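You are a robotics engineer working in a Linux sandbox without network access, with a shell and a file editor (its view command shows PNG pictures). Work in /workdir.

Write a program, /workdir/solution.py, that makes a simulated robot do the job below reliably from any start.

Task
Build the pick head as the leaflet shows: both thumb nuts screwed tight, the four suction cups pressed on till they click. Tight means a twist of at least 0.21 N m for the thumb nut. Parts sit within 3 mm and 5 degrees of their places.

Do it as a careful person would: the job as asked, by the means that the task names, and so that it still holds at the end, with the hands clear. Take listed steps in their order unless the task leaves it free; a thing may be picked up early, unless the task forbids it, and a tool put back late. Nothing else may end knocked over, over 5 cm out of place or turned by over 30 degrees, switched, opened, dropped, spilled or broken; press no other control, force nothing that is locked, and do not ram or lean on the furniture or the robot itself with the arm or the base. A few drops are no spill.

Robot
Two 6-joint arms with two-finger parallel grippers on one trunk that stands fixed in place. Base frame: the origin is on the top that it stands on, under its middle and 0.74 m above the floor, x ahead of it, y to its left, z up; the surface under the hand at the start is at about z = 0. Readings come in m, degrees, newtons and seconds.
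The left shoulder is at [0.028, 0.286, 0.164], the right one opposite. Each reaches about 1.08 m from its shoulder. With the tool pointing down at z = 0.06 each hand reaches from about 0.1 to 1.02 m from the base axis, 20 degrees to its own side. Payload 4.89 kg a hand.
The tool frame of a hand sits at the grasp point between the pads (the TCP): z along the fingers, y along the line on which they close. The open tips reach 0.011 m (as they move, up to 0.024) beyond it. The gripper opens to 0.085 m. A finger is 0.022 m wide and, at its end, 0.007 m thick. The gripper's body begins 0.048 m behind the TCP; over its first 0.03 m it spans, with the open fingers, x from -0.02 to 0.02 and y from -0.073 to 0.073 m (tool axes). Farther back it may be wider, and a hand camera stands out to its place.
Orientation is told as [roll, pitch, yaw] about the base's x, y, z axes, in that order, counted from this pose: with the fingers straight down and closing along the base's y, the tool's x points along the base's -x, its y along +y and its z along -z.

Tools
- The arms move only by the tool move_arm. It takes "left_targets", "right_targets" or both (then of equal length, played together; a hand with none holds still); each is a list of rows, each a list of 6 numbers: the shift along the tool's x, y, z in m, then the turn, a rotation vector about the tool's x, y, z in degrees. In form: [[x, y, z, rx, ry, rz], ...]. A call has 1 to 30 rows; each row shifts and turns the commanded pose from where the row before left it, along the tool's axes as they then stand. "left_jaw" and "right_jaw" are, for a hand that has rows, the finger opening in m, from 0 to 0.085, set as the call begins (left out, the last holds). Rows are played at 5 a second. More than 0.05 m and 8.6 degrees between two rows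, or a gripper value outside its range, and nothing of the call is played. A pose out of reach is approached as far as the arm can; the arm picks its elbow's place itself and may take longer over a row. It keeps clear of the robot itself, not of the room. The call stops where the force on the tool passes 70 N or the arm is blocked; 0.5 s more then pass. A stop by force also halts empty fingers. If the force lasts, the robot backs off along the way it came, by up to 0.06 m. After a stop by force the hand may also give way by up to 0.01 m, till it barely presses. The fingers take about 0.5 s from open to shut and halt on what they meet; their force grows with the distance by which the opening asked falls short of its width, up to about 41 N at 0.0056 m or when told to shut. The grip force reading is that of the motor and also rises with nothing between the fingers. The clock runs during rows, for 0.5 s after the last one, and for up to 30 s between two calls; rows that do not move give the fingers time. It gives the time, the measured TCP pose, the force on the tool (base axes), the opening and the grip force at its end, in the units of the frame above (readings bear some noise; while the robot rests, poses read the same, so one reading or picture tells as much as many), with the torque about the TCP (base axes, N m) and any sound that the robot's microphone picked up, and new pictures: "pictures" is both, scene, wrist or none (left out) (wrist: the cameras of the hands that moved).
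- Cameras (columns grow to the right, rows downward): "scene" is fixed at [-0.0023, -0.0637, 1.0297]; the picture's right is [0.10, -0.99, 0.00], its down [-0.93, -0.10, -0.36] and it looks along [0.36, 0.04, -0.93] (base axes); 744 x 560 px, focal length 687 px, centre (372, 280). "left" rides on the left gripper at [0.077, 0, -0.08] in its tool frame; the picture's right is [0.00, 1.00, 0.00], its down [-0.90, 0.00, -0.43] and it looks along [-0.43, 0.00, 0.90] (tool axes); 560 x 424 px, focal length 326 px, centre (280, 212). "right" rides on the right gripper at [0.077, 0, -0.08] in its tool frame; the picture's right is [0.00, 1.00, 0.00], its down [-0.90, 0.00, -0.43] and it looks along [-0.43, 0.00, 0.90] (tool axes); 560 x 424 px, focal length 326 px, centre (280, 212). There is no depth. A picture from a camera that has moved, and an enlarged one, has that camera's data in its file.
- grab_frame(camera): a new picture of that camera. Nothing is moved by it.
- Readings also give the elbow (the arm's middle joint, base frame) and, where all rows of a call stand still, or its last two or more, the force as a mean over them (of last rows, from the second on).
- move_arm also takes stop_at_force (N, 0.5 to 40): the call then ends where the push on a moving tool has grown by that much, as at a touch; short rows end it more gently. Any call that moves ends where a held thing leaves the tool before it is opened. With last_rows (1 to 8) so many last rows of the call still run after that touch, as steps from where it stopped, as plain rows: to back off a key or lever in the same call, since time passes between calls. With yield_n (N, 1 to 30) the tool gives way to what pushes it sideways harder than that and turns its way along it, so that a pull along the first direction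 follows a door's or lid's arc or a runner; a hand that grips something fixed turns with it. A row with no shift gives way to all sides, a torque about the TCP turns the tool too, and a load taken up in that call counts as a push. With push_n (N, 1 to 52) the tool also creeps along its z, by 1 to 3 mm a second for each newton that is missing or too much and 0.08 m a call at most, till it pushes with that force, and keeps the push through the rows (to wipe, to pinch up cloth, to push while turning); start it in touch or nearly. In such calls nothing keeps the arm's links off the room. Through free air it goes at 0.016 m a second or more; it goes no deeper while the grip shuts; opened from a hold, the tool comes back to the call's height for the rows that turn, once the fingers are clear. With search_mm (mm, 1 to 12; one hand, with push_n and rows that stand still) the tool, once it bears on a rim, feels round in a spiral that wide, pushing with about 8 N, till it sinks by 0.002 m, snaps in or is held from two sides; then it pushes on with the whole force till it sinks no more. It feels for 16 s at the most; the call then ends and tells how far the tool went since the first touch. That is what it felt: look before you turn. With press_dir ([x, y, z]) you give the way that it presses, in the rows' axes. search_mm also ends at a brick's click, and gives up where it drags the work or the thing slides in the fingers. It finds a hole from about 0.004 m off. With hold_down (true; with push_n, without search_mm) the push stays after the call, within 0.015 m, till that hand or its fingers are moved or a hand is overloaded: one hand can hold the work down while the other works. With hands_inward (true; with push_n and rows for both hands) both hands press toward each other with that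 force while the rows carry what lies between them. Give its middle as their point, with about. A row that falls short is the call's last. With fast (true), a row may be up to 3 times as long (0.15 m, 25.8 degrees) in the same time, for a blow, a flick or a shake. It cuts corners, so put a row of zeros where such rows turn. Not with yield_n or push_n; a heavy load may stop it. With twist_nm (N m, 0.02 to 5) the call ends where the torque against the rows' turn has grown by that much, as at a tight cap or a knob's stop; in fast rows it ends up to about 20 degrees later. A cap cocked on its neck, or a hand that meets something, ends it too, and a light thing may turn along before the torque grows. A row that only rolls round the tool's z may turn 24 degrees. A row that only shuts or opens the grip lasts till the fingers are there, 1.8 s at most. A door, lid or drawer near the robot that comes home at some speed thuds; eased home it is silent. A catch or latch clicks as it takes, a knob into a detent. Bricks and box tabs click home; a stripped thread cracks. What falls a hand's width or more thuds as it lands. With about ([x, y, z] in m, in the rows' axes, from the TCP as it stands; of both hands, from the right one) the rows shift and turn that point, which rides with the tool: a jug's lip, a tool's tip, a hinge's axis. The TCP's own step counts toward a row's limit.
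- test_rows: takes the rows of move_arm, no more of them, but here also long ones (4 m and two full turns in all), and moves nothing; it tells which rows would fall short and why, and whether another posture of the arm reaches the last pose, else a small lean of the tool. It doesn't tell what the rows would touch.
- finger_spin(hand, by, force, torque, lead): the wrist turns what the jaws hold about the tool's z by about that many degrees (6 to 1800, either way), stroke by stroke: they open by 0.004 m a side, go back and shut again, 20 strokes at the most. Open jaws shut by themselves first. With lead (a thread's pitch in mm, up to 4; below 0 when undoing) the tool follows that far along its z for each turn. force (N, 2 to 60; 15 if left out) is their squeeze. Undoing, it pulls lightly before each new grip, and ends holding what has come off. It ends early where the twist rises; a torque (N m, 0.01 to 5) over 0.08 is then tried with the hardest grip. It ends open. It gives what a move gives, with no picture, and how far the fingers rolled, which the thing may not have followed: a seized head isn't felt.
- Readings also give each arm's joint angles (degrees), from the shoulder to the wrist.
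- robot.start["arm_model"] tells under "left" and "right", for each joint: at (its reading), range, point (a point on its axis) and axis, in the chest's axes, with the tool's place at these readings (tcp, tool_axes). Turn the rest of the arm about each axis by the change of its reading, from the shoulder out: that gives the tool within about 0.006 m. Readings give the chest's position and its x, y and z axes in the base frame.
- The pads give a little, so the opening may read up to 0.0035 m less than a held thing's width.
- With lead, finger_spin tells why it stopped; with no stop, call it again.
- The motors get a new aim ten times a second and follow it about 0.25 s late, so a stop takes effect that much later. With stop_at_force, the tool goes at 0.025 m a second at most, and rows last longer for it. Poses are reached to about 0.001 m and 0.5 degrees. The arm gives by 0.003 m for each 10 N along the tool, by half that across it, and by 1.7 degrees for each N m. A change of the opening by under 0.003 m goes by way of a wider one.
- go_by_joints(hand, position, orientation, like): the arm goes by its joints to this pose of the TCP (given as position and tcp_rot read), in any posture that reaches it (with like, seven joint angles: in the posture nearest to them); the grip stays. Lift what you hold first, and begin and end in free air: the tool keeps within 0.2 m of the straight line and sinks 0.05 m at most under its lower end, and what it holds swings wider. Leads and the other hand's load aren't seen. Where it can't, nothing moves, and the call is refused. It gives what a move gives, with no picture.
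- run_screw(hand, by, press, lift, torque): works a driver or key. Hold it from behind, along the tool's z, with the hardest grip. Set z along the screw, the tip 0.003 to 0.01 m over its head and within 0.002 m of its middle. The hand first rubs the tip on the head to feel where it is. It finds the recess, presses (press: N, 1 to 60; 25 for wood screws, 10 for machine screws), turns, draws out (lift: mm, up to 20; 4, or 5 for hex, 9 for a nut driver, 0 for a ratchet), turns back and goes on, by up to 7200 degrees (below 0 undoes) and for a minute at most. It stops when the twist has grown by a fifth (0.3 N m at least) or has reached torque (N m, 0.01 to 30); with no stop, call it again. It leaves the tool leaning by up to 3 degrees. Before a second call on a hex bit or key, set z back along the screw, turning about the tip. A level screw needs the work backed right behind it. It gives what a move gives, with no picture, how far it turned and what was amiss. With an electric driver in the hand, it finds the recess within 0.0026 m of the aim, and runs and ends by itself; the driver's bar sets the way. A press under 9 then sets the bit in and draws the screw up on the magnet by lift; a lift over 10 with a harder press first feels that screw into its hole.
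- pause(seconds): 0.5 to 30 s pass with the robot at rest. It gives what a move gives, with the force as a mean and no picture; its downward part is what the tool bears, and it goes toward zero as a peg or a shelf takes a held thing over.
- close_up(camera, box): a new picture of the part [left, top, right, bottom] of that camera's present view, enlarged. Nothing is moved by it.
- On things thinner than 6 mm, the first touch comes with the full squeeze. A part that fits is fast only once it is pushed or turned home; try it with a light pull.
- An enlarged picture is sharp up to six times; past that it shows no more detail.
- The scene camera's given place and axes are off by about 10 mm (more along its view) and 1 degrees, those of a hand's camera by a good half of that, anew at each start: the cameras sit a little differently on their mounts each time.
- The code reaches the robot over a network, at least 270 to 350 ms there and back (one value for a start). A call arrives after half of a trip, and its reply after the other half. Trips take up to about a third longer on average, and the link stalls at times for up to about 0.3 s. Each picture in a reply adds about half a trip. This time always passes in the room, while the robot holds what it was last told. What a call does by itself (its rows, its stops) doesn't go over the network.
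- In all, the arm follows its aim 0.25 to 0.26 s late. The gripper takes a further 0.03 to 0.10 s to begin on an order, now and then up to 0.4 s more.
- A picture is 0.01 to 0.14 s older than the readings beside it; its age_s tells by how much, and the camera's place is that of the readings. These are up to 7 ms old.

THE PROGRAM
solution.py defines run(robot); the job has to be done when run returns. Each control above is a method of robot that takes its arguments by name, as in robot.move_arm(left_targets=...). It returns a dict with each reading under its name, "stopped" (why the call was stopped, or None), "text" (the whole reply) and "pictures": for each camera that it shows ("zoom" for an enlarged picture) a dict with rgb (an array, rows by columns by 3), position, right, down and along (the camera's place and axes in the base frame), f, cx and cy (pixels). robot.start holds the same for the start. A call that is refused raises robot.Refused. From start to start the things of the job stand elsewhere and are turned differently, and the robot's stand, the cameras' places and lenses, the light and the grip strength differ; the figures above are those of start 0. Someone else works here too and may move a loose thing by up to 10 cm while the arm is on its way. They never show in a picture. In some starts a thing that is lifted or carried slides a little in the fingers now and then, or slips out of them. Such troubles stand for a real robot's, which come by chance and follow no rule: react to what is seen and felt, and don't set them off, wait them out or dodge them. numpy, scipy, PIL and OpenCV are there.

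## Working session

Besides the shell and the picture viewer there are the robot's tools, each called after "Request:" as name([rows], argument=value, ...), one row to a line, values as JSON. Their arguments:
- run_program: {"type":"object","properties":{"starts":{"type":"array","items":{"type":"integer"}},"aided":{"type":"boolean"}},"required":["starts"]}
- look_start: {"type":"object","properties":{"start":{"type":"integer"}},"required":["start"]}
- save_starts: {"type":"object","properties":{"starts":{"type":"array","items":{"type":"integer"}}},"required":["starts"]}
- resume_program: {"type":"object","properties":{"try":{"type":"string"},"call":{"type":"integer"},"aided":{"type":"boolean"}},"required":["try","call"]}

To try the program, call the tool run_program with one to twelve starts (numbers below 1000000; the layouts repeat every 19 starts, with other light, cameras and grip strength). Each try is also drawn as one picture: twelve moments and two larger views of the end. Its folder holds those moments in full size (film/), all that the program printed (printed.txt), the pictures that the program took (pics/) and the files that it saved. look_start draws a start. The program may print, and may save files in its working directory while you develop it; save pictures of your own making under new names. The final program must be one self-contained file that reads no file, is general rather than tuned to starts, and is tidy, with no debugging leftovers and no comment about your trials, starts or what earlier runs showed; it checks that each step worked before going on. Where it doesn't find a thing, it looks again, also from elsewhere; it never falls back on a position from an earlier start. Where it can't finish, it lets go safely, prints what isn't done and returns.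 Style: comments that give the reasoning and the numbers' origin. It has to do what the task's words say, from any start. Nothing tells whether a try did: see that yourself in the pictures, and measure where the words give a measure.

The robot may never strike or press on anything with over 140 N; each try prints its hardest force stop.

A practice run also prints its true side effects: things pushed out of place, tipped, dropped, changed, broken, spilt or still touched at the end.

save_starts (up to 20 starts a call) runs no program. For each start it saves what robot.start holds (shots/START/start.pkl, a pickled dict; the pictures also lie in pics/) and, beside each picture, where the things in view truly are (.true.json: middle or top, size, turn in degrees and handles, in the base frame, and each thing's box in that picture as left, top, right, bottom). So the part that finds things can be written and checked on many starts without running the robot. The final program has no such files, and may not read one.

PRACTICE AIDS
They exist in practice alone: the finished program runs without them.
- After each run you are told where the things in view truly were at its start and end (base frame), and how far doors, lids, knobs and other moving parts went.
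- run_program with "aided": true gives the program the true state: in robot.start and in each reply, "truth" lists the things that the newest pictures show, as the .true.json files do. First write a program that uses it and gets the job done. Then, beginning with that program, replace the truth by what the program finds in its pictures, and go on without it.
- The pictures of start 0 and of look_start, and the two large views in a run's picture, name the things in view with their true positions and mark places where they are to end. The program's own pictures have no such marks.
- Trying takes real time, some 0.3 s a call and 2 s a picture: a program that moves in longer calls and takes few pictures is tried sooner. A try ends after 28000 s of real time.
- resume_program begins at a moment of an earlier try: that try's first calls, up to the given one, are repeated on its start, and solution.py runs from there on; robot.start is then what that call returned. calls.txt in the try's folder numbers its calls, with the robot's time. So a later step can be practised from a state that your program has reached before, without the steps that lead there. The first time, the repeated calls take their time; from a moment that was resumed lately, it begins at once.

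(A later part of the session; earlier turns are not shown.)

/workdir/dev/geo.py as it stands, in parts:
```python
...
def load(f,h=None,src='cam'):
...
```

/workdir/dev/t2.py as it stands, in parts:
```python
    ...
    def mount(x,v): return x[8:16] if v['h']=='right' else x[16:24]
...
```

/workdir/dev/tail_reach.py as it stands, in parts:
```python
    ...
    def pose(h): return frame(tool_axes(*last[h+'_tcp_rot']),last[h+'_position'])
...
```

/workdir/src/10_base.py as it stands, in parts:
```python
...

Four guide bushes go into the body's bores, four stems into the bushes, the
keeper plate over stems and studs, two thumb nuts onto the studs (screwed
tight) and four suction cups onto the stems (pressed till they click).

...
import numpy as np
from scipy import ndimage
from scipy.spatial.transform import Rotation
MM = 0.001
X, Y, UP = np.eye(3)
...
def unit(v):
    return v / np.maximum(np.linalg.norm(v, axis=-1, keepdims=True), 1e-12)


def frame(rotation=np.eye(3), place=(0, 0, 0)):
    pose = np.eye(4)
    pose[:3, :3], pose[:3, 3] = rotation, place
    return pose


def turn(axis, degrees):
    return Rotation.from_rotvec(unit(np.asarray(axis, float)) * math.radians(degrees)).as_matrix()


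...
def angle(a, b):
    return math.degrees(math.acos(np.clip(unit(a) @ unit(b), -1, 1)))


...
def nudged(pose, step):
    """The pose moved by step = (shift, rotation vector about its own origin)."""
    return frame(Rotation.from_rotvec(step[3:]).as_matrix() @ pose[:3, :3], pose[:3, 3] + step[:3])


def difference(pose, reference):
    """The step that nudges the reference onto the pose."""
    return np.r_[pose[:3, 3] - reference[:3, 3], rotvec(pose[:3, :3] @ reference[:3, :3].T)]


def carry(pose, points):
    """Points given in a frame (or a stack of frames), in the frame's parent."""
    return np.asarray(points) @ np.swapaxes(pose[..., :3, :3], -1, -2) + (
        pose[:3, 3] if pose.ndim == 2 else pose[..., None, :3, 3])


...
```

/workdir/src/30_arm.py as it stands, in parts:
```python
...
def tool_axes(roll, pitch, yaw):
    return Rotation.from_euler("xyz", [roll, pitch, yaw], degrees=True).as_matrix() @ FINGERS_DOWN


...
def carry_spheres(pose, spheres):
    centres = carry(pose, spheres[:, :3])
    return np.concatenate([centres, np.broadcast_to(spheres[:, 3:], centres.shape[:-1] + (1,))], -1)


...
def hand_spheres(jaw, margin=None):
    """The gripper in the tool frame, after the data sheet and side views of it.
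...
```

View /workdir/pics/m.png

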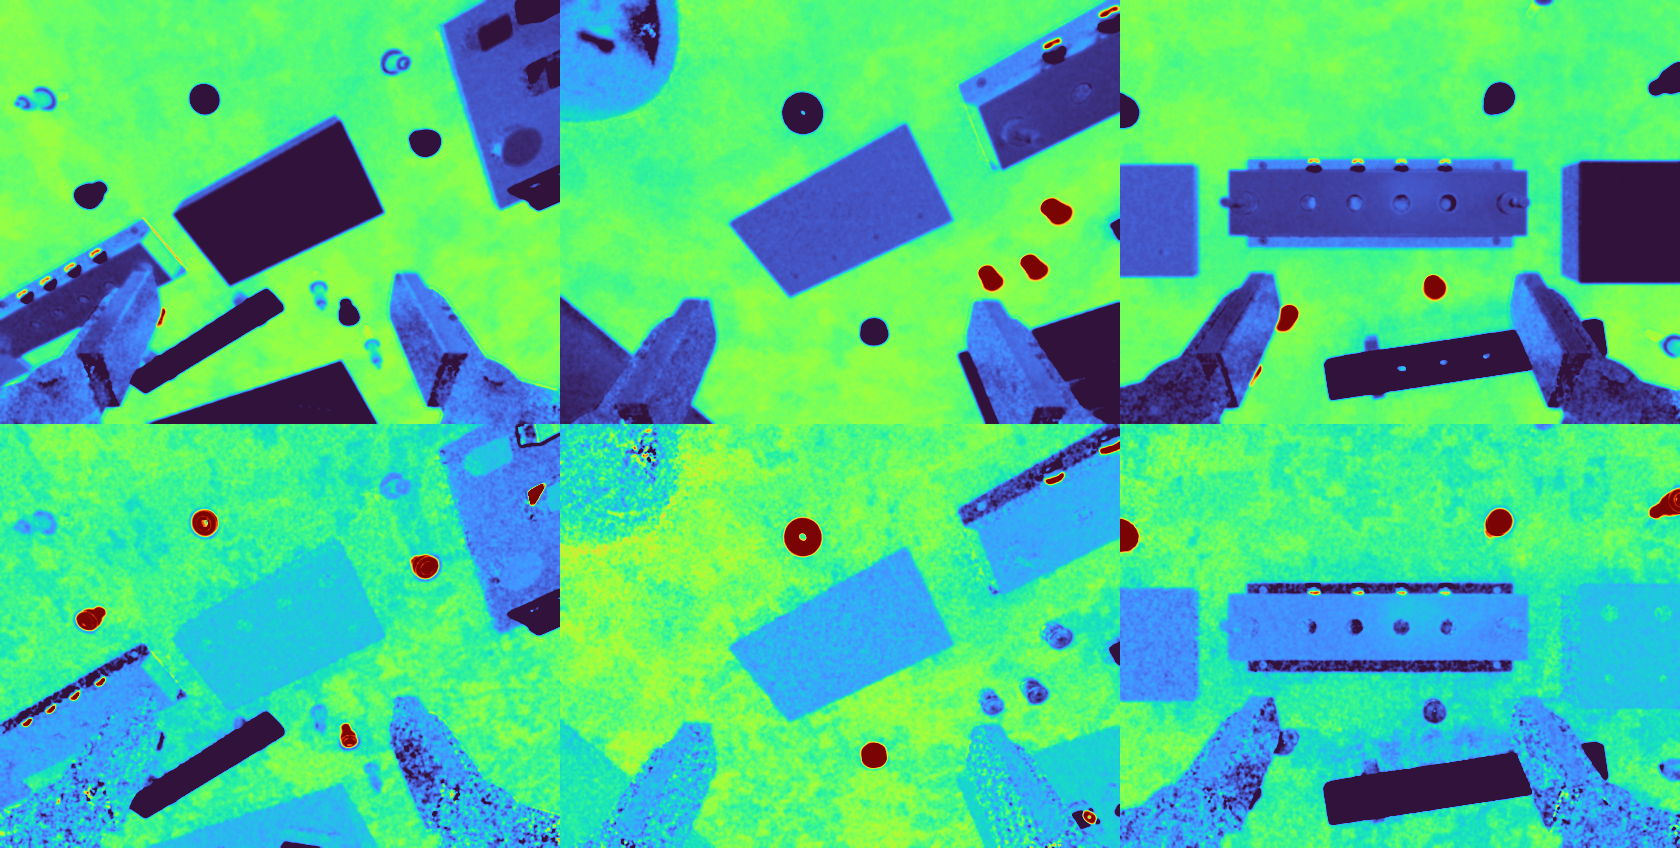

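```bash
cd /workdir && cat > src/20_shapes.py <<'E'
# -------------------------------------------------------------------- shapes
# Sizes were measured in enlarged pictures. A shape's origin is under its middle.
# An edge is a row of marks: each a point and a second one a little way along the edge.

def ring(radius, z, x=0.0, spacing=1.5):
    count = max(12, round(2 * math.pi * radius / spacing))
    at = np.linspace(0, 2 * math.pi, count, endpoint=False)[:, None] + [0, 0.02]
    return np.stack([x + radius * np.cos(at), radius * np.sin(at), z + 0 * at], -1) * MM


def line(a, b, spacing=1.5):
    count = max(1, round(math.dist(a, b) / spacing))
    share = ((np.arange(count)[:, None] + [0.45, 0.55]) / count)[..., None]
    return (np.multiply(a, 1 - share) + np.multiply(b, share)) * MM


def rectangle(length, width, z):
    corners = [(x * length / 2, y * width / 2, z) for x, y in ((1, 1), (-1, 1), (-1, -1), (1, -1))]
    return np.vstack([line(corners[i - 1], corners[i], 5) for i in range(4)])


def box(length, width, bottom, top, x=0):
    return x, length / 2, width / 2, 0, bottom, top


def cylinder(radius, bottom, top, x=0):
    return x, 0, 0, radius, bottom, top


class Shape:
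    """A union of boxes and cylinders, with the edges that show from above."""

    def __init__(self, name, solids, edges=()):
        self.name, self.solids, self.marks = name, np.array(solids) * MM, np.vstack(edges) if edges else None
        x, half_length, half_width, radius, _, top = self.solids.T
        self.height = top.max()
        self.girth = (np.hypot(abs(x) + half_length, half_width) + radius).max()
        self.radius = math.hypot(self.girth, self.height / 2)

    def edges(self, eye):
        return self.marks

    def distance(self, points):
        x, half_length, half_width, radius, bottom, top = self.solids.T.astype(np.float32)
        px, py, pz = np.moveaxis(points.astype(np.float32), -1, 0)[..., None]

        def outside(a, b):
            return np.sqrt(np.maximum(a, 0) ** 2 + np.maximum(b, 0) ** 2) + np.minimum(np.maximum(a, b), 0)

        sideways = outside(abs(px - x) - half_length, abs(py) - half_width) - radius
        return outside(sideways, np.maximum(bottom - pz, pz - top)).min(-1)

    def corners(self, margin=0.0):
        """For each solid, points that span it."""
        at = np.radians(np.arange(15, 360, 30))
        x, half_length, half_width, radius, bottom, top = self.solids.T[..., None]
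        px = x + np.sign(np.cos(at)) * half_length + (radius + margin) * np.cos(at)
        py = np.sign(np.sin(at)) * half_width + (radius + margin) * np.sin(at)
        return np.concatenate([np.stack([px, py, z + 0 * px], -1) for z in (bottom, top)], 1)


class Turned(Shape):
    """A part made by turning a profile (z, radius) about z; rings are further circular edges."""

    def __init__(self, name, profile, rings):
        steps = [(z0, z1, max(r0, r1)) for (z0, r0), (z1, r1) in itertools.pairwise(profile) if z1 > z0]
        super().__init__(name, [cylinder(r, z0, z1) for z0, z1, r in steps])
        self.profile = np.array(profile, float)
        self.rings = np.vstack([ring(r, z) for z, r in [*profile, *rings]])

    def edges(self, eye):
        """The edges hardly change with the eye's place, so they are kept per 3 degrees and 25 % of range."""
        toward = eye - UP * self.height / 2
        seen = self._edges_from(round(angle(toward, UP) / 3) * 3, round(math.log(np.linalg.norm(toward), 1.25)))
        return seen @ turn(UP, math.degrees(math.atan2(eye[1], eye[0]))).T

    @functools.lru_cache(maxsize=None)
    def _edges_from(self, zenith, log_range):
        eye = (turn(Y, zenith) @ UP * 1.25 ** log_range + UP * self.height / 2) / MM
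        marks = [self.rings]
        for (z0, r0), (z1, r1) in itertools.pairwise(self.profile):
            # Each conical stretch has two outlines, where the sight lines graze it.
            cos = (r0 + (r1 - r0) * (eye[2] - z0) / (z1 - z0)) / max(eye[0], 1e-6) if z1 > z0 else 2
            if abs(cos) < 1:
                for sin in (math.sqrt(1 - cos ** 2), -math.sqrt(1 - cos ** 2)):
                    marks.append(line((r0 * cos, r0 * sin, z0), (r1 * cos, r1 * sin, z1)))
        marks = np.vstack(marks)
        start = marks[:, :1] / MM
        rays = start + unit(eye - start) * np.geomspace(0.5, 60, 40)[:, None]
        inside = np.hypot(rays[..., 0], rays[..., 1]) + 0.1 < np.interp(rays[..., 2], *self.profile.T, 0, 0)
        return marks[~inside.any(1)].astype(np.float32)


BORES, STUDS = (-54, -18, 18, 54), (-100, 100)  # along the body
BODY = Shape("body",
             [box(230, 50, 0, 36), box(230, 78, 0, 6), box(120, 78, 0, 26),  # block, foot, air fittings
              *(cylinder(r, 36, top, x) for x in STUDS for r, top in ((9, 49), (4, 71)))],
             [rectangle(230, 50, 36), *(ring(7, 36, x, 3) for x in BORES), *(ring(9, 49, x, 3) for x in STUDS),
              *(line((-115, y, 6), (115, y, 6), 6) for y in (-39, 39))])
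RACK = Shape("nozzle rack", [box(172, 96, 0, 32)], [rectangle(172, 96, 32)])
BOARD = Shape("peg board", [box(172, 96, 0, 10)], [rectangle(172, 96, 10)])
REST = Shape("plate rest", [box(164, 12, 0, 14), box(12, 50, 0, 14, -76), box(12, 50, 0, 14, 76)])
PLATE = Shape("keeper plate", [box(230, 30, 0, 8)],
              [rectangle(230, 30, 8), *(ring(6.5, 8, x, 3) for x in BORES), *(ring(4.5, 8, x, 3) for x in STUDS)])
BUSH = Turned("guide bush", [(0, 5.65), (1.3, 6.95), (18, 6.95), (18, 11), (27, 11)], [(27, 5.35), (0, 4.2)])
STEM = Turned("nozzle stem", [(0, 2.8), (1.2, 4), (25, 4), (25, 9), (28, 9), (28, 6), (51, 6), (52, 5),
                              (52, 2.3), (58.5, 2.3)], [])
NUT = Turned("thumb nut", [(0, 8.5), (4, 8.5), (4, 13.8), (14, 13.8)], [(14, 4.4), (0, 4.4)])
CUP = Turned("suction cup", [(0, 8), (8.6, 8), (10.3, 6.5), (12, 8.4), (14, 6.5), (18, 9)], [(14.6, 1), (0, 2.7)])


@dataclass(eq=False)
class Thing:
    shape: Shape
    pose: np.ndarray

    @property
    def middle(self):
        return carry(self.pose, UP * self.shape.height / 2)

    @property
    def axis(self):
        return self.pose[:3, 2]

    def local(self, points):
        return (points - self.pose[:3, 3]) @ self.pose[:3, :3]

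    def distance(self, points):
        return self.shape.distance(self.local(points))

    def corners(self, margin=0.0):
        return carry(self.pose, self.shape.corners(margin))
E
cat > src/40_view.py <<'E'
# ------------------------------------------------------------------ pictures

def sample(image, pixels, outside=0):
    """The image's values at the nearest pixels."""
    column, row = np.moveaxis(np.rint(pixels).astype(int), -1, 0)
    within = (column >= 0) & (column < image.shape[1]) & (row >= 0) & (row < image.shape[0])
    return np.where(within, image[row * within, column * within], outside)


def edge_field(rgb):
    """Edges as complex numbers: the phase is twice the direction across the edge, so light-to-dark
    and dark-to-light are alike; the size nears 1 once the contrast is well above the grain."""
    image = rgb.astype(np.float32)
    dx, dy = (cv2.Sobel(image, -1, *order, scale=1 / 8) for order in ((1, 0), (0, 1)))
    xx, yy, xy = (cv2.transform(a * b, np.ones((1, 3))) for a, b in ((dx, dx), (dy, dy), (dx, dy)))
    return (xx - yy + 2j * xy) / (xx + yy + 25)


def blurred(image, sigma):
    if np.iscomplexobj(image):
        return blurred(image.real, sigma) + 1j * blurred(image.imag, sigma)
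    return cv2.GaussianBlur(image, (0, 0), sigma)


def edge_phase(pixels):
    """What edge_field holds, conjugated, on an edge through these pairs of pixels."""
    along = unit(pixels[..., 1, :] - pixels[..., 0, :])
    return -(along[..., 0] - 1j * along[..., 1]) ** 2


@dataclass(eq=False)
class View:
    """A hand camera's picture. Its place follows from the tool's pose and the hand's calibration."""
    hand: "Hand"
    tool: np.ndarray
    rgb: np.ndarray
    focal: float
    centre: np.ndarray
    robot: np.ndarray  # the robot's spheres when the picture was taken

    @property
    def camera(self):
        return self.tool @ self.hand.mount

    @property
    def eye(self):
        return self.camera[:3, 3]

    def project(self, points):
        camera = self.camera
        seen = (points - camera[:3, 3]) @ camera[:3, :3]
        return seen[..., :2] * (self.focal / np.maximum(seen[..., 2:], 0.01)) + self.centre

    def grain(self, point):
        """The size of a pixel at that point."""
        return (point - self.eye) @ self.camera[:3, 2] / self.focal

    @functools.cached_property
    def clear(self):
        """The pixels that the robot doesn't cover, with room for an uncalibrated camera."""
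        height, width = self.rgb.shape[:2]
        column, row = np.meshgrid(np.linspace(0, width, 70), np.linspace(0, height, 53))
        rays = unit(np.dstack([column - self.centre[0], row - self.centre[1], self.focal + 0 * row]))
        centres, radii = (self.robot[:, :3] - self.eye) @ self.camera[:3, :3], self.robot[:, 3] + 0.005
        tangent = (centres ** 2).sum(1) - radii ** 2
        covered = (rays @ centres[tangent > 0].T > np.sqrt(tangent[tangent > 0])).any(-1)
        return cv2.resize(covered.astype(np.float32), (width, height)) < 0.3

    def shows(self, points):
        return sample(self.clear, self.project(points), False)

    def tint(self):
        """Log of blue over red, less the bench's own. Shadows and exposure cancel in this ratio."""
        return blueness(self.rgb) - self.hand.bench_tint

    def around(self, point, radius, grain):
        """The cut-out round a point, shrunk where its pixels are finer than the grain."""
        size = np.array(self.rgb.shape[1::-1])
        middle, reach = self.project(point), radius / self.grain(point)
        low = np.clip(middle - reach, 0, size - 16).astype(int)
        high = np.clip(middle + reach, low + 16, size).astype(int)
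        scale = min(1.0, self.grain(point) / grain)
        rgb = cv2.resize(self.rgb[low[1]:high[1], low[0]:high[0]], None, fx=scale, fy=scale,
                         interpolation=cv2.INTER_AREA)
        return View(self.hand, self.tool, rgb, self.focal * scale, (self.centre - low + 0.5) * scale - 0.5,
                    self.robot)

    def cover(self, things, margin):
        """For each pixel, the top height of the known thing that it shows; NaN where it shows none."""
        image = np.full(self.rgb.shape[:2], np.nan, np.float32)
        solids = [solid for thing in things for solid in thing.corners(margin)]
        for solid in sorted(solids, key=lambda corners: corners[:, 2].max()):
            if self.grain(solid).min() > 0:
                outline = cv2.convexHull(np.rint(self.project(solid)).astype(np.int32))
                cv2.fillConvexPoly(image, outline, float(solid[:, 2].max()))
        return image

    def marks(self, thing, others=()):
        """The thing's edge marks, in its own frame, that neither the robot nor the others hide."""
        marks = thing.shape.edges(thing.local(self.eye))
        points = carry(thing.pose, marks[:, 0])
        shown = self.shows(points)
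        rays = points[:, None] + unit(self.eye - points)[:, None] * np.geomspace(0.002, 0.1, 28)[:, None]
        for other in others:
            if math.dist(other.middle, thing.middle) < other.shape.radius + thing.shape.radius + 0.03:
                shown &= other.distance(rays).min(1) > -0.2 * MM
        return marks[shown]


def blueness(rgb):
    logs = np.log(rgb[..., ::2] + np.float32(4))
    return logs[..., 1] - logs[..., 0]


# ------------------------------------------------------- fitting shapes to edges

def spread(shift, degrees, axes=np.eye(3)):
    """How firmly a fit is tied to its first pose: the inverse covariance for these deviations."""
    deviation = np.r_[np.broadcast_to(shift, 3), np.radians(np.broadcast_to(degrees, 3))] + 1e-6
    both = np.kron(np.eye(2), axes)
    return both @ np.diag(deviation ** -2.0) @ both.T


FREE = spread(0.01, 20)
STANDING = spread((0.01, 0.01, 0), (0, 0, 10))
MOUNTING = spread(0.007, 0.7)  # the data sheet's tolerance for a hand camera


class Match:
    """Where one picture shows a thing's edges: the strongest edge near each projected mark."""

    def __init__(self, view, thing, marks, reach):
        pixels = view.project(carry(thing.pose, marks))
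        along = unit(pixels[:, 1] - pixels[:, 0])
        across = along[:, ::-1] * [1, -1]
        steps = np.arange(-reach - 1, reach + 1.1, 0.5)
        comb = pixels[:, :1] + steps[:, None] * across[:, None]
        colours = sum(cv2.remap(view.rgb, (comb + k * along[:, None]).astype(np.float32), None, cv2.INTER_CUBIC,
                                borderMode=cv2.BORDER_REPLICATE) / 3 for k in (-1, 0, 1))
        slope = np.linalg.norm(colours[:, 2:] - colours[:, :-2], axis=2)
        before, here, after, steps = slope[:, :-2], slope[:, 1:-1], slope[:, 2:], steps[2:-2]
        merit = np.sqrt(here) * ((here >= before) & (here > after)) * np.exp(-(steps / reach) ** 2)
        best = np.arange(len(marks)), merit.argmax(1)
        before, here, after = before[best], here[best], after[best]
        offset = steps[best[1]] + np.clip((before - after) / np.minimum(before - 2 * here + after, -1e-6), -1, 1) / 4
        self.view, self.points, self.across, self.reach = view, marks[:, 0], across, reach
        self.found = pixels[:, 0] + offset[:, None] * across
        self.weight = (merit[best] > 0) * here ** 2 / (here ** 2 + 8 ** 2)  # grain gives slopes of about 3

    def equations(self, pose):
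        """Each mark's miss in pixels and weight, and its change with a step of the thing and of the mount."""
        view, points = self.view, carry(pose, self.points)
        camera, pixels = view.camera, view.project(points)
        miss = ((self.found - pixels) * self.across).sum(1)
        inward = -((pixels - view.centre) * self.across).sum(1) / view.focal
        pull = np.c_[self.across, inward] @ camera[:3, :3].T / view.grain(points)[:, None]
        by_thing = np.c_[pull, np.cross(points - pose[:3, 3], pull)]
        by_mount = -np.c_[pull @ view.tool[:3, :3], np.cross(points - camera[:3, 3], pull) @ view.tool[:3, :3]]
        return miss, self.weight, by_thing, by_mount


def solve(thing, matches, first, tie, hands=()):
    """Moves the thing, and these hands' camera mounts, to suit the matches (robust Gauss-Newton)."""
    for slack in (4, 2, 1, 1):
        normal = linalg.block_diag(tie, *[MOUNTING] * len(hands))
        wish = normal @ np.concatenate([difference(first, thing.pose), *(difference(CAMERA, h.mount) for h in hands)])
        for match in matches:
            miss, weight, by_thing, by_mount = match.equations(thing.pose)
            slopes = np.hstack([by_thing, *(by_mount * (hand is match.view.hand) for hand in hands)])
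            weight = weight / (1 + (miss / (slack * match.reach / 4)) ** 2)
            normal, wish = normal + slopes.T * weight @ slopes, wish + slopes.T @ (weight * miss)
        steps = np.linalg.solve(normal, wish).reshape(-1, 6)
        thing.pose = nudged(thing.pose, steps[0])
        for hand, step in zip(hands, steps[1:]):
            hand.mount = nudged(hand.mount, step)


def fit(thing, views, tie, others=(), grains=(1.0, 1.0, 0.5, 0.5, 0.25)):
    """A copy of the thing, drawn onto the edges in the views from coarse to fine (grains in mm a pixel)."""
    fitted = Thing(thing.shape, thing.pose)
    for grain in grains:
        cuts = [view.around(fitted.middle, 1.3 * thing.shape.radius + 0.008, grain * MM) for view in views]
        marks = [(cut, cut.marks(fitted, others)) for cut in cuts]
        matches = [Match(cut, fitted, shown, 3 if grain >= 1 else 2) for cut, shown in marks if len(shown)]
        solve(fitted, matches, thing.pose, tie)
    return fitted


def likeness(thing, views, others=()):
    """How well the views show the thing's edges: about 0 on bare bench or clutter, 1 at the very best."""
    total = count = 0
    for view in views:
        cut = view.around(thing.middle, 1.3 * thing.shape.radius, 0.35 * MM)
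        pixels = cut.project(carry(thing.pose, cut.marks(thing, others)))
        total += (sample(edge_field(cut.rgb), pixels[:, 0]) * edge_phase(pixels)).real.sum()
        count += len(pixels)
    return total / max(count, 30)


def find_flat(shape, views, area, floor=0.0):
    """The best place for a level shape in the area (x from, x to, y from, y to), by its top face's edges.

    The views are mapped onto that face's plane, where the edges have one size and only slide and turn.
    """
    cell, marks = 0.0025, shape.marks
    top = marks[0, 0, 2]
    marks = marks[np.isclose(marks[:, 0, 2], top)]
    x, y = np.meshgrid(np.arange(*area[:2], cell), np.arange(*area[2:], cell))
    plane = np.dstack([x, y, floor + top + 0 * x])
    field, count = 0, 0
    for view in views:
        pixels = view.project(plane).astype(np.float32)
        shown = sample(view.clear, pixels, False)
        flat = cv2.remap(view.rgb, pixels, None, cv2.INTER_LINEAR, borderMode=cv2.BORDER_REPLICATE)
        field, count = field + edge_field(flat) * shown, count + shown
    field = blurred((field / np.maximum(count, 1)).astype(np.complex64), 1.0)
    field = np.dstack([field.real, field.imag])
    half, options = round(shape.radius / cell) + 2, []
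    field = cv2.copyMakeBorder(field, half, half, half, half, cv2.BORDER_CONSTANT)
    for yaw in range(0, 180, 3):  # all these shapes look the same after half a turn
        pixels = (marks @ turn(UP, yaw).T)[..., :2] / cell + half
        stamp = np.zeros((2 * half + 1,) * 2, complex)
        np.add.at(stamp, tuple(np.rint(pixels[:, 0, ::-1]).astype(int).T), edge_phase(pixels) / len(marks))
        scores = cv2.matchTemplate(field, np.dstack([stamp.real, -stamp.imag]).astype(np.float32), cv2.TM_CCORR)
        _, score, _, at = cv2.minMaxLoc(scores)
        options.append((score, yaw, (x[at[::-1]], y[at[::-1]], floor)))
    _, yaw, place = max(options)
    return Thing(shape, frame(turn(UP, yaw), place))
E
sed -i 's/^from scipy import ndimage/from scipy import linalg, ndimage/' src/10_base.py
cat > dev/off.py <<'E'
"""offline helpers"""
import sys,glob,pickle,time,types
import numpy as np, cv2
src=''.join(open(f).read() for f in sorted(glob.glob('/workdir/src/*.py')))
S=types.ModuleType('S'); sys.modules['S']=S; exec(compile(src,'solution_src','exec'),S.__dict__); open('/tmp/solution_src','w').write(src)
from S import *
np.set_printoptions(precision=4,suppress=True,linewidth=190)
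class FH:
    def __init__(s,name): s.name=name; s.mount=CAMERA.copy(); s.bench_tint=0.4
def oldview(f,hands,r=None,mask=True):
    d=pickle.load(open(f,'rb')); k=list(d['pictures'])[0]; p=d['pictures'][k]
    if r: d=pickle.load(open(r[1],'rb')); k=r[0]
    tool=frame(tool_axes(*d[k+'_tcp_rot']),d[k+'_position'])
    sp=carry_spheres(tool,hand_spheres(round(d[k+'_opening'],3))) if mask else np.zeros((0,4))
    return View(hands[k],tool,cv2.GaussianBlur(p['rgb'],(0,0),0.7),p['f'],np.array([p['cx'],p['cy']])-.5,sp)
def draw(v,things,sc=2,others=(),dim=True):
    im=v.rgb.copy()
    if dim: im[~v.clear]=im[~v.clear]//2+60
    im=cv2.resize(im,None,fx=sc,fy=sc,interpolation=cv2.INTER_CUBIC)[...,::-1].copy()
    for t in things:
        if t.shape.marks is None and not isinstance(t.shape,Turned): continue
        for u in v.project(carry(t.pose,v.marks(t,[o for o in others if o is not t])[:,0])):
            cv2.circle(im,tuple(np.round((u+.5)*sc-.5).astype(int)),1 if sc>1 else 0,(0,255,0),-1)
    return im
def mont(ims,cols,name='/workdir/pics/m.png'):
    h=max(i.shape[0] for i in ims); w=max(i.shape[1] for i in ims)
    W=np.zeros((h*((len(ims)+cols-1)//cols),w*cols,3),np.uint8)
    for j,i in enumerate(ims): W[j//cols*h:j//cols*h+i.shape[0],j%cols*w:j%cols*w+i.shape[1]]=i
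    cv2.imwrite(name,W)
def pp(t): return f"{t.shape.name:13s} {(t.middle*1000).round(1)} tilt {angle(t.axis,UP):.1f} yaw {np.degrees(np.arctan2(t.pose[1,0],t.pose[0,0])):.2f}"
E
cat > dev/t7.py <<'E'
from off import *
H={h:FH(h) for h in('left','right')}
V=[oldview(f'/workdir/runs/003_start0/cal{i}.pkl',H) for i in range(16)]
F=[]
for v in V:
    t=time.time(); b=find_flat(BODY,[v],(0.0,0.6,-0.5,0.3)); t1=time.time(); f=fit(b,[v],spread(0.01,(1,1,5))); F.append(f)
    print(v.eye.round(2),pp(b),'|',pp(f),round(likeness(f,[v]),2),round(t1-t,2),round(time.time()-t1,2))
body=Thing(BODY,frame(turn(UP,90),(0.28,-0.095,0)))
M=[Match(v,f,v.marks(f),2) for v,f in zip(V,F)]
solve(body,[Match(v,f,v.marks(f),16 if 0 else 2) for v,f in zip(V,F)],body.pose,STANDING,list(H.values()))
for k in range(3):
    print(pp(body),[difference(h.mount,CAMERA)*1000 for h in H.values()])
    solve(body,[Match(v,body,v.marks(body,[body]),2) for v in V],body.pose,STANDING,list(H.values()))
print([round(likeness(body,[v],[body]),2) for v in V])
pickle.dump({h:H[h].mount for h in H},open('/workdir/dev/mount0.pkl','wb'))
mont([draw(V[i],[body],1.5,[Thing(BODY,body.pose)]) for i in(0,3,9,12)],2)
E
cd dev && OMP_NUM_THREADS=1 python3 t7.py
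```

```text
[ 0.2  -0.08  0.22] body          [285.  -95.   35.5] tilt 0.0 yaw 90.00 | body          [281.5 -93.9  43. ] tilt 0.8 yaw 90.01 0.76 0.87 0.08
[ 0.28 -0.08  0.29] body          [285.  -92.5  35.5] tilt 0.0 yaw 90.00 | body          [284.5 -93.5  42.2] tilt 0.6 yaw 89.80 0.91 0.88 0.05
[ 0.25 -0.12  0.23] body          [282.5 -92.5  35.5] tilt 0.0 yaw 90.00 | body          [281.6 -92.2  43. ] tilt 0.4 yaw 89.98 0.93 1.11 0.07
[ 0.28 -0.13  0.23] body          [280.  -90.   35.5] tilt 0.0 yaw 90.00 | body          [278.8 -91.8  43.4] tilt 0.7 yaw 89.99 0.91 0.82 0.07
[ 0.24 -0.15  0.32] body          [282.5 -90.   35.5] tilt 0.0 yaw 90.00 | body          [280.  -91.9  43.3] tilt 0.3 yaw 89.90 0.91 0.87 0.06
[ 0.25 -0.04  0.23] body          [285.  -97.5  35.5] tilt 0.0 yaw 90.00 | body          [282.7 -96.7  42.8] tilt 0.6 yaw 89.98 0.95 0.78 0.06
[ 0.29 -0.03  0.23] body          [ 280.  -100.    35.5] tilt 0.0 yaw 90.00 | body          [281.  -98.2  42.8] tilt 0.5 yaw 90.00 0.9 0.89 0.07
[ 0.14 -0.08  0.2 ] body          [287.5 -95.   35.5] tilt 0.0 yaw 90.00 | body          [280.5 -94.   42.6] tilt 0.6 yaw 89.98 0.7 0.79 0.05
[ 0.2  -0.08  0.21] body          [277.5 -97.5  35.5] tilt 0.0 yaw 90.00 | body          [280.7 -97.1  31. ] tilt 0.3 yaw 89.89 0.77 0.8 0.09
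[ 0.28 -0.08  0.28] body          [280.  -97.5  35.5] tilt 0.0 yaw 90.00 | body          [278.9 -97.1  31.6] tilt 0.0 yaw 89.91 0.92 1.3 0.08
[ 0.25 -0.12  0.23] body          [282.5 -97.5  35.5] tilt 0.0 yaw 90.00 | body          [281.2 -96.3  31.2] tilt 0.4 yaw 89.93 0.95 1.31 0.09
[ 0.29 -0.13  0.23] body          [282.5 -95.   35.5] tilt 0.0 yaw 90.00 | body          [282.1 -94.9  31.5] tilt 0.1 yaw 89.90 0.92 1.3 0.1
[ 0.25 -0.15  0.32] body          [282.5 -97.5  35.5] tilt 0.0 yaw 90.00 | body          [281.9 -96.   31.7] tilt 0.4 yaw 89.89 0.92 1.26 0.05
[ 0.25 -0.04  0.23] body          [277.5 -95.   35.5] tilt 0.0 yaw 90.00 | body          [278.5 -96.4  31.2] tilt 0.1 yaw 89.93 0.96 0.93 0.06
[ 0.29 -0.03  0.23] body          [277.5 -92.5  35.5] tilt 0.0 yaw 90.00 | body          [277.9 -95.2  31. ] tilt 0.3 yaw 89.96 0.89 1.27 0.09
[ 0.14 -0.08  0.2 ] body          [277.5 -97.5  35.5] tilt 0.0 yaw 90.00 | body          [282.1 -97.1  31.1] tilt 0.2 yaw 89.90 0.67 1.27 0.09
body          [280.  -95.   35.5] tilt 0.0 yaw 90.18 [array([ 0.4464,  1.4441, -4.5192, -0.9272,  1.9052, -4.8541]), array([ 2.5615,  0.0723,  8.1483,  7.3773, -4.3372, -2.6114])]
body          [280.  -95.   35.5] tilt 0.0 yaw 90.16 [array([ 0.4634,  1.4581, -4.6356, -1.0031,  2.0199, -4.5005]), array([ 2.5362,  0.1362,  8.0943,  7.5145, -4.2433, -2.1615])]
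body          [280.  -95.   35.5] tilt 0.0 yaw 90.15 [array([ 0.4629,  1.4527, -4.6497, -1.0689,  2.048 , -4.4238]), array([ 2.5329,  0.1421,  8.0961,  7.4955, -4.2511, -2.0682])]
[np.float64(0.91), np.float64(0.93), np.float64(0.94), np.float64(0.96), np.float64(0.91), np.float64(0.97), np.float64(0.9), np.float64(0.88), np.float64(0.92), np.float64(0.96), np.float64(0.97), np.float64(0.96), np.float64(0.93), np.float64(0.97), np.float64(0.92), np.float64(0.84)]
```

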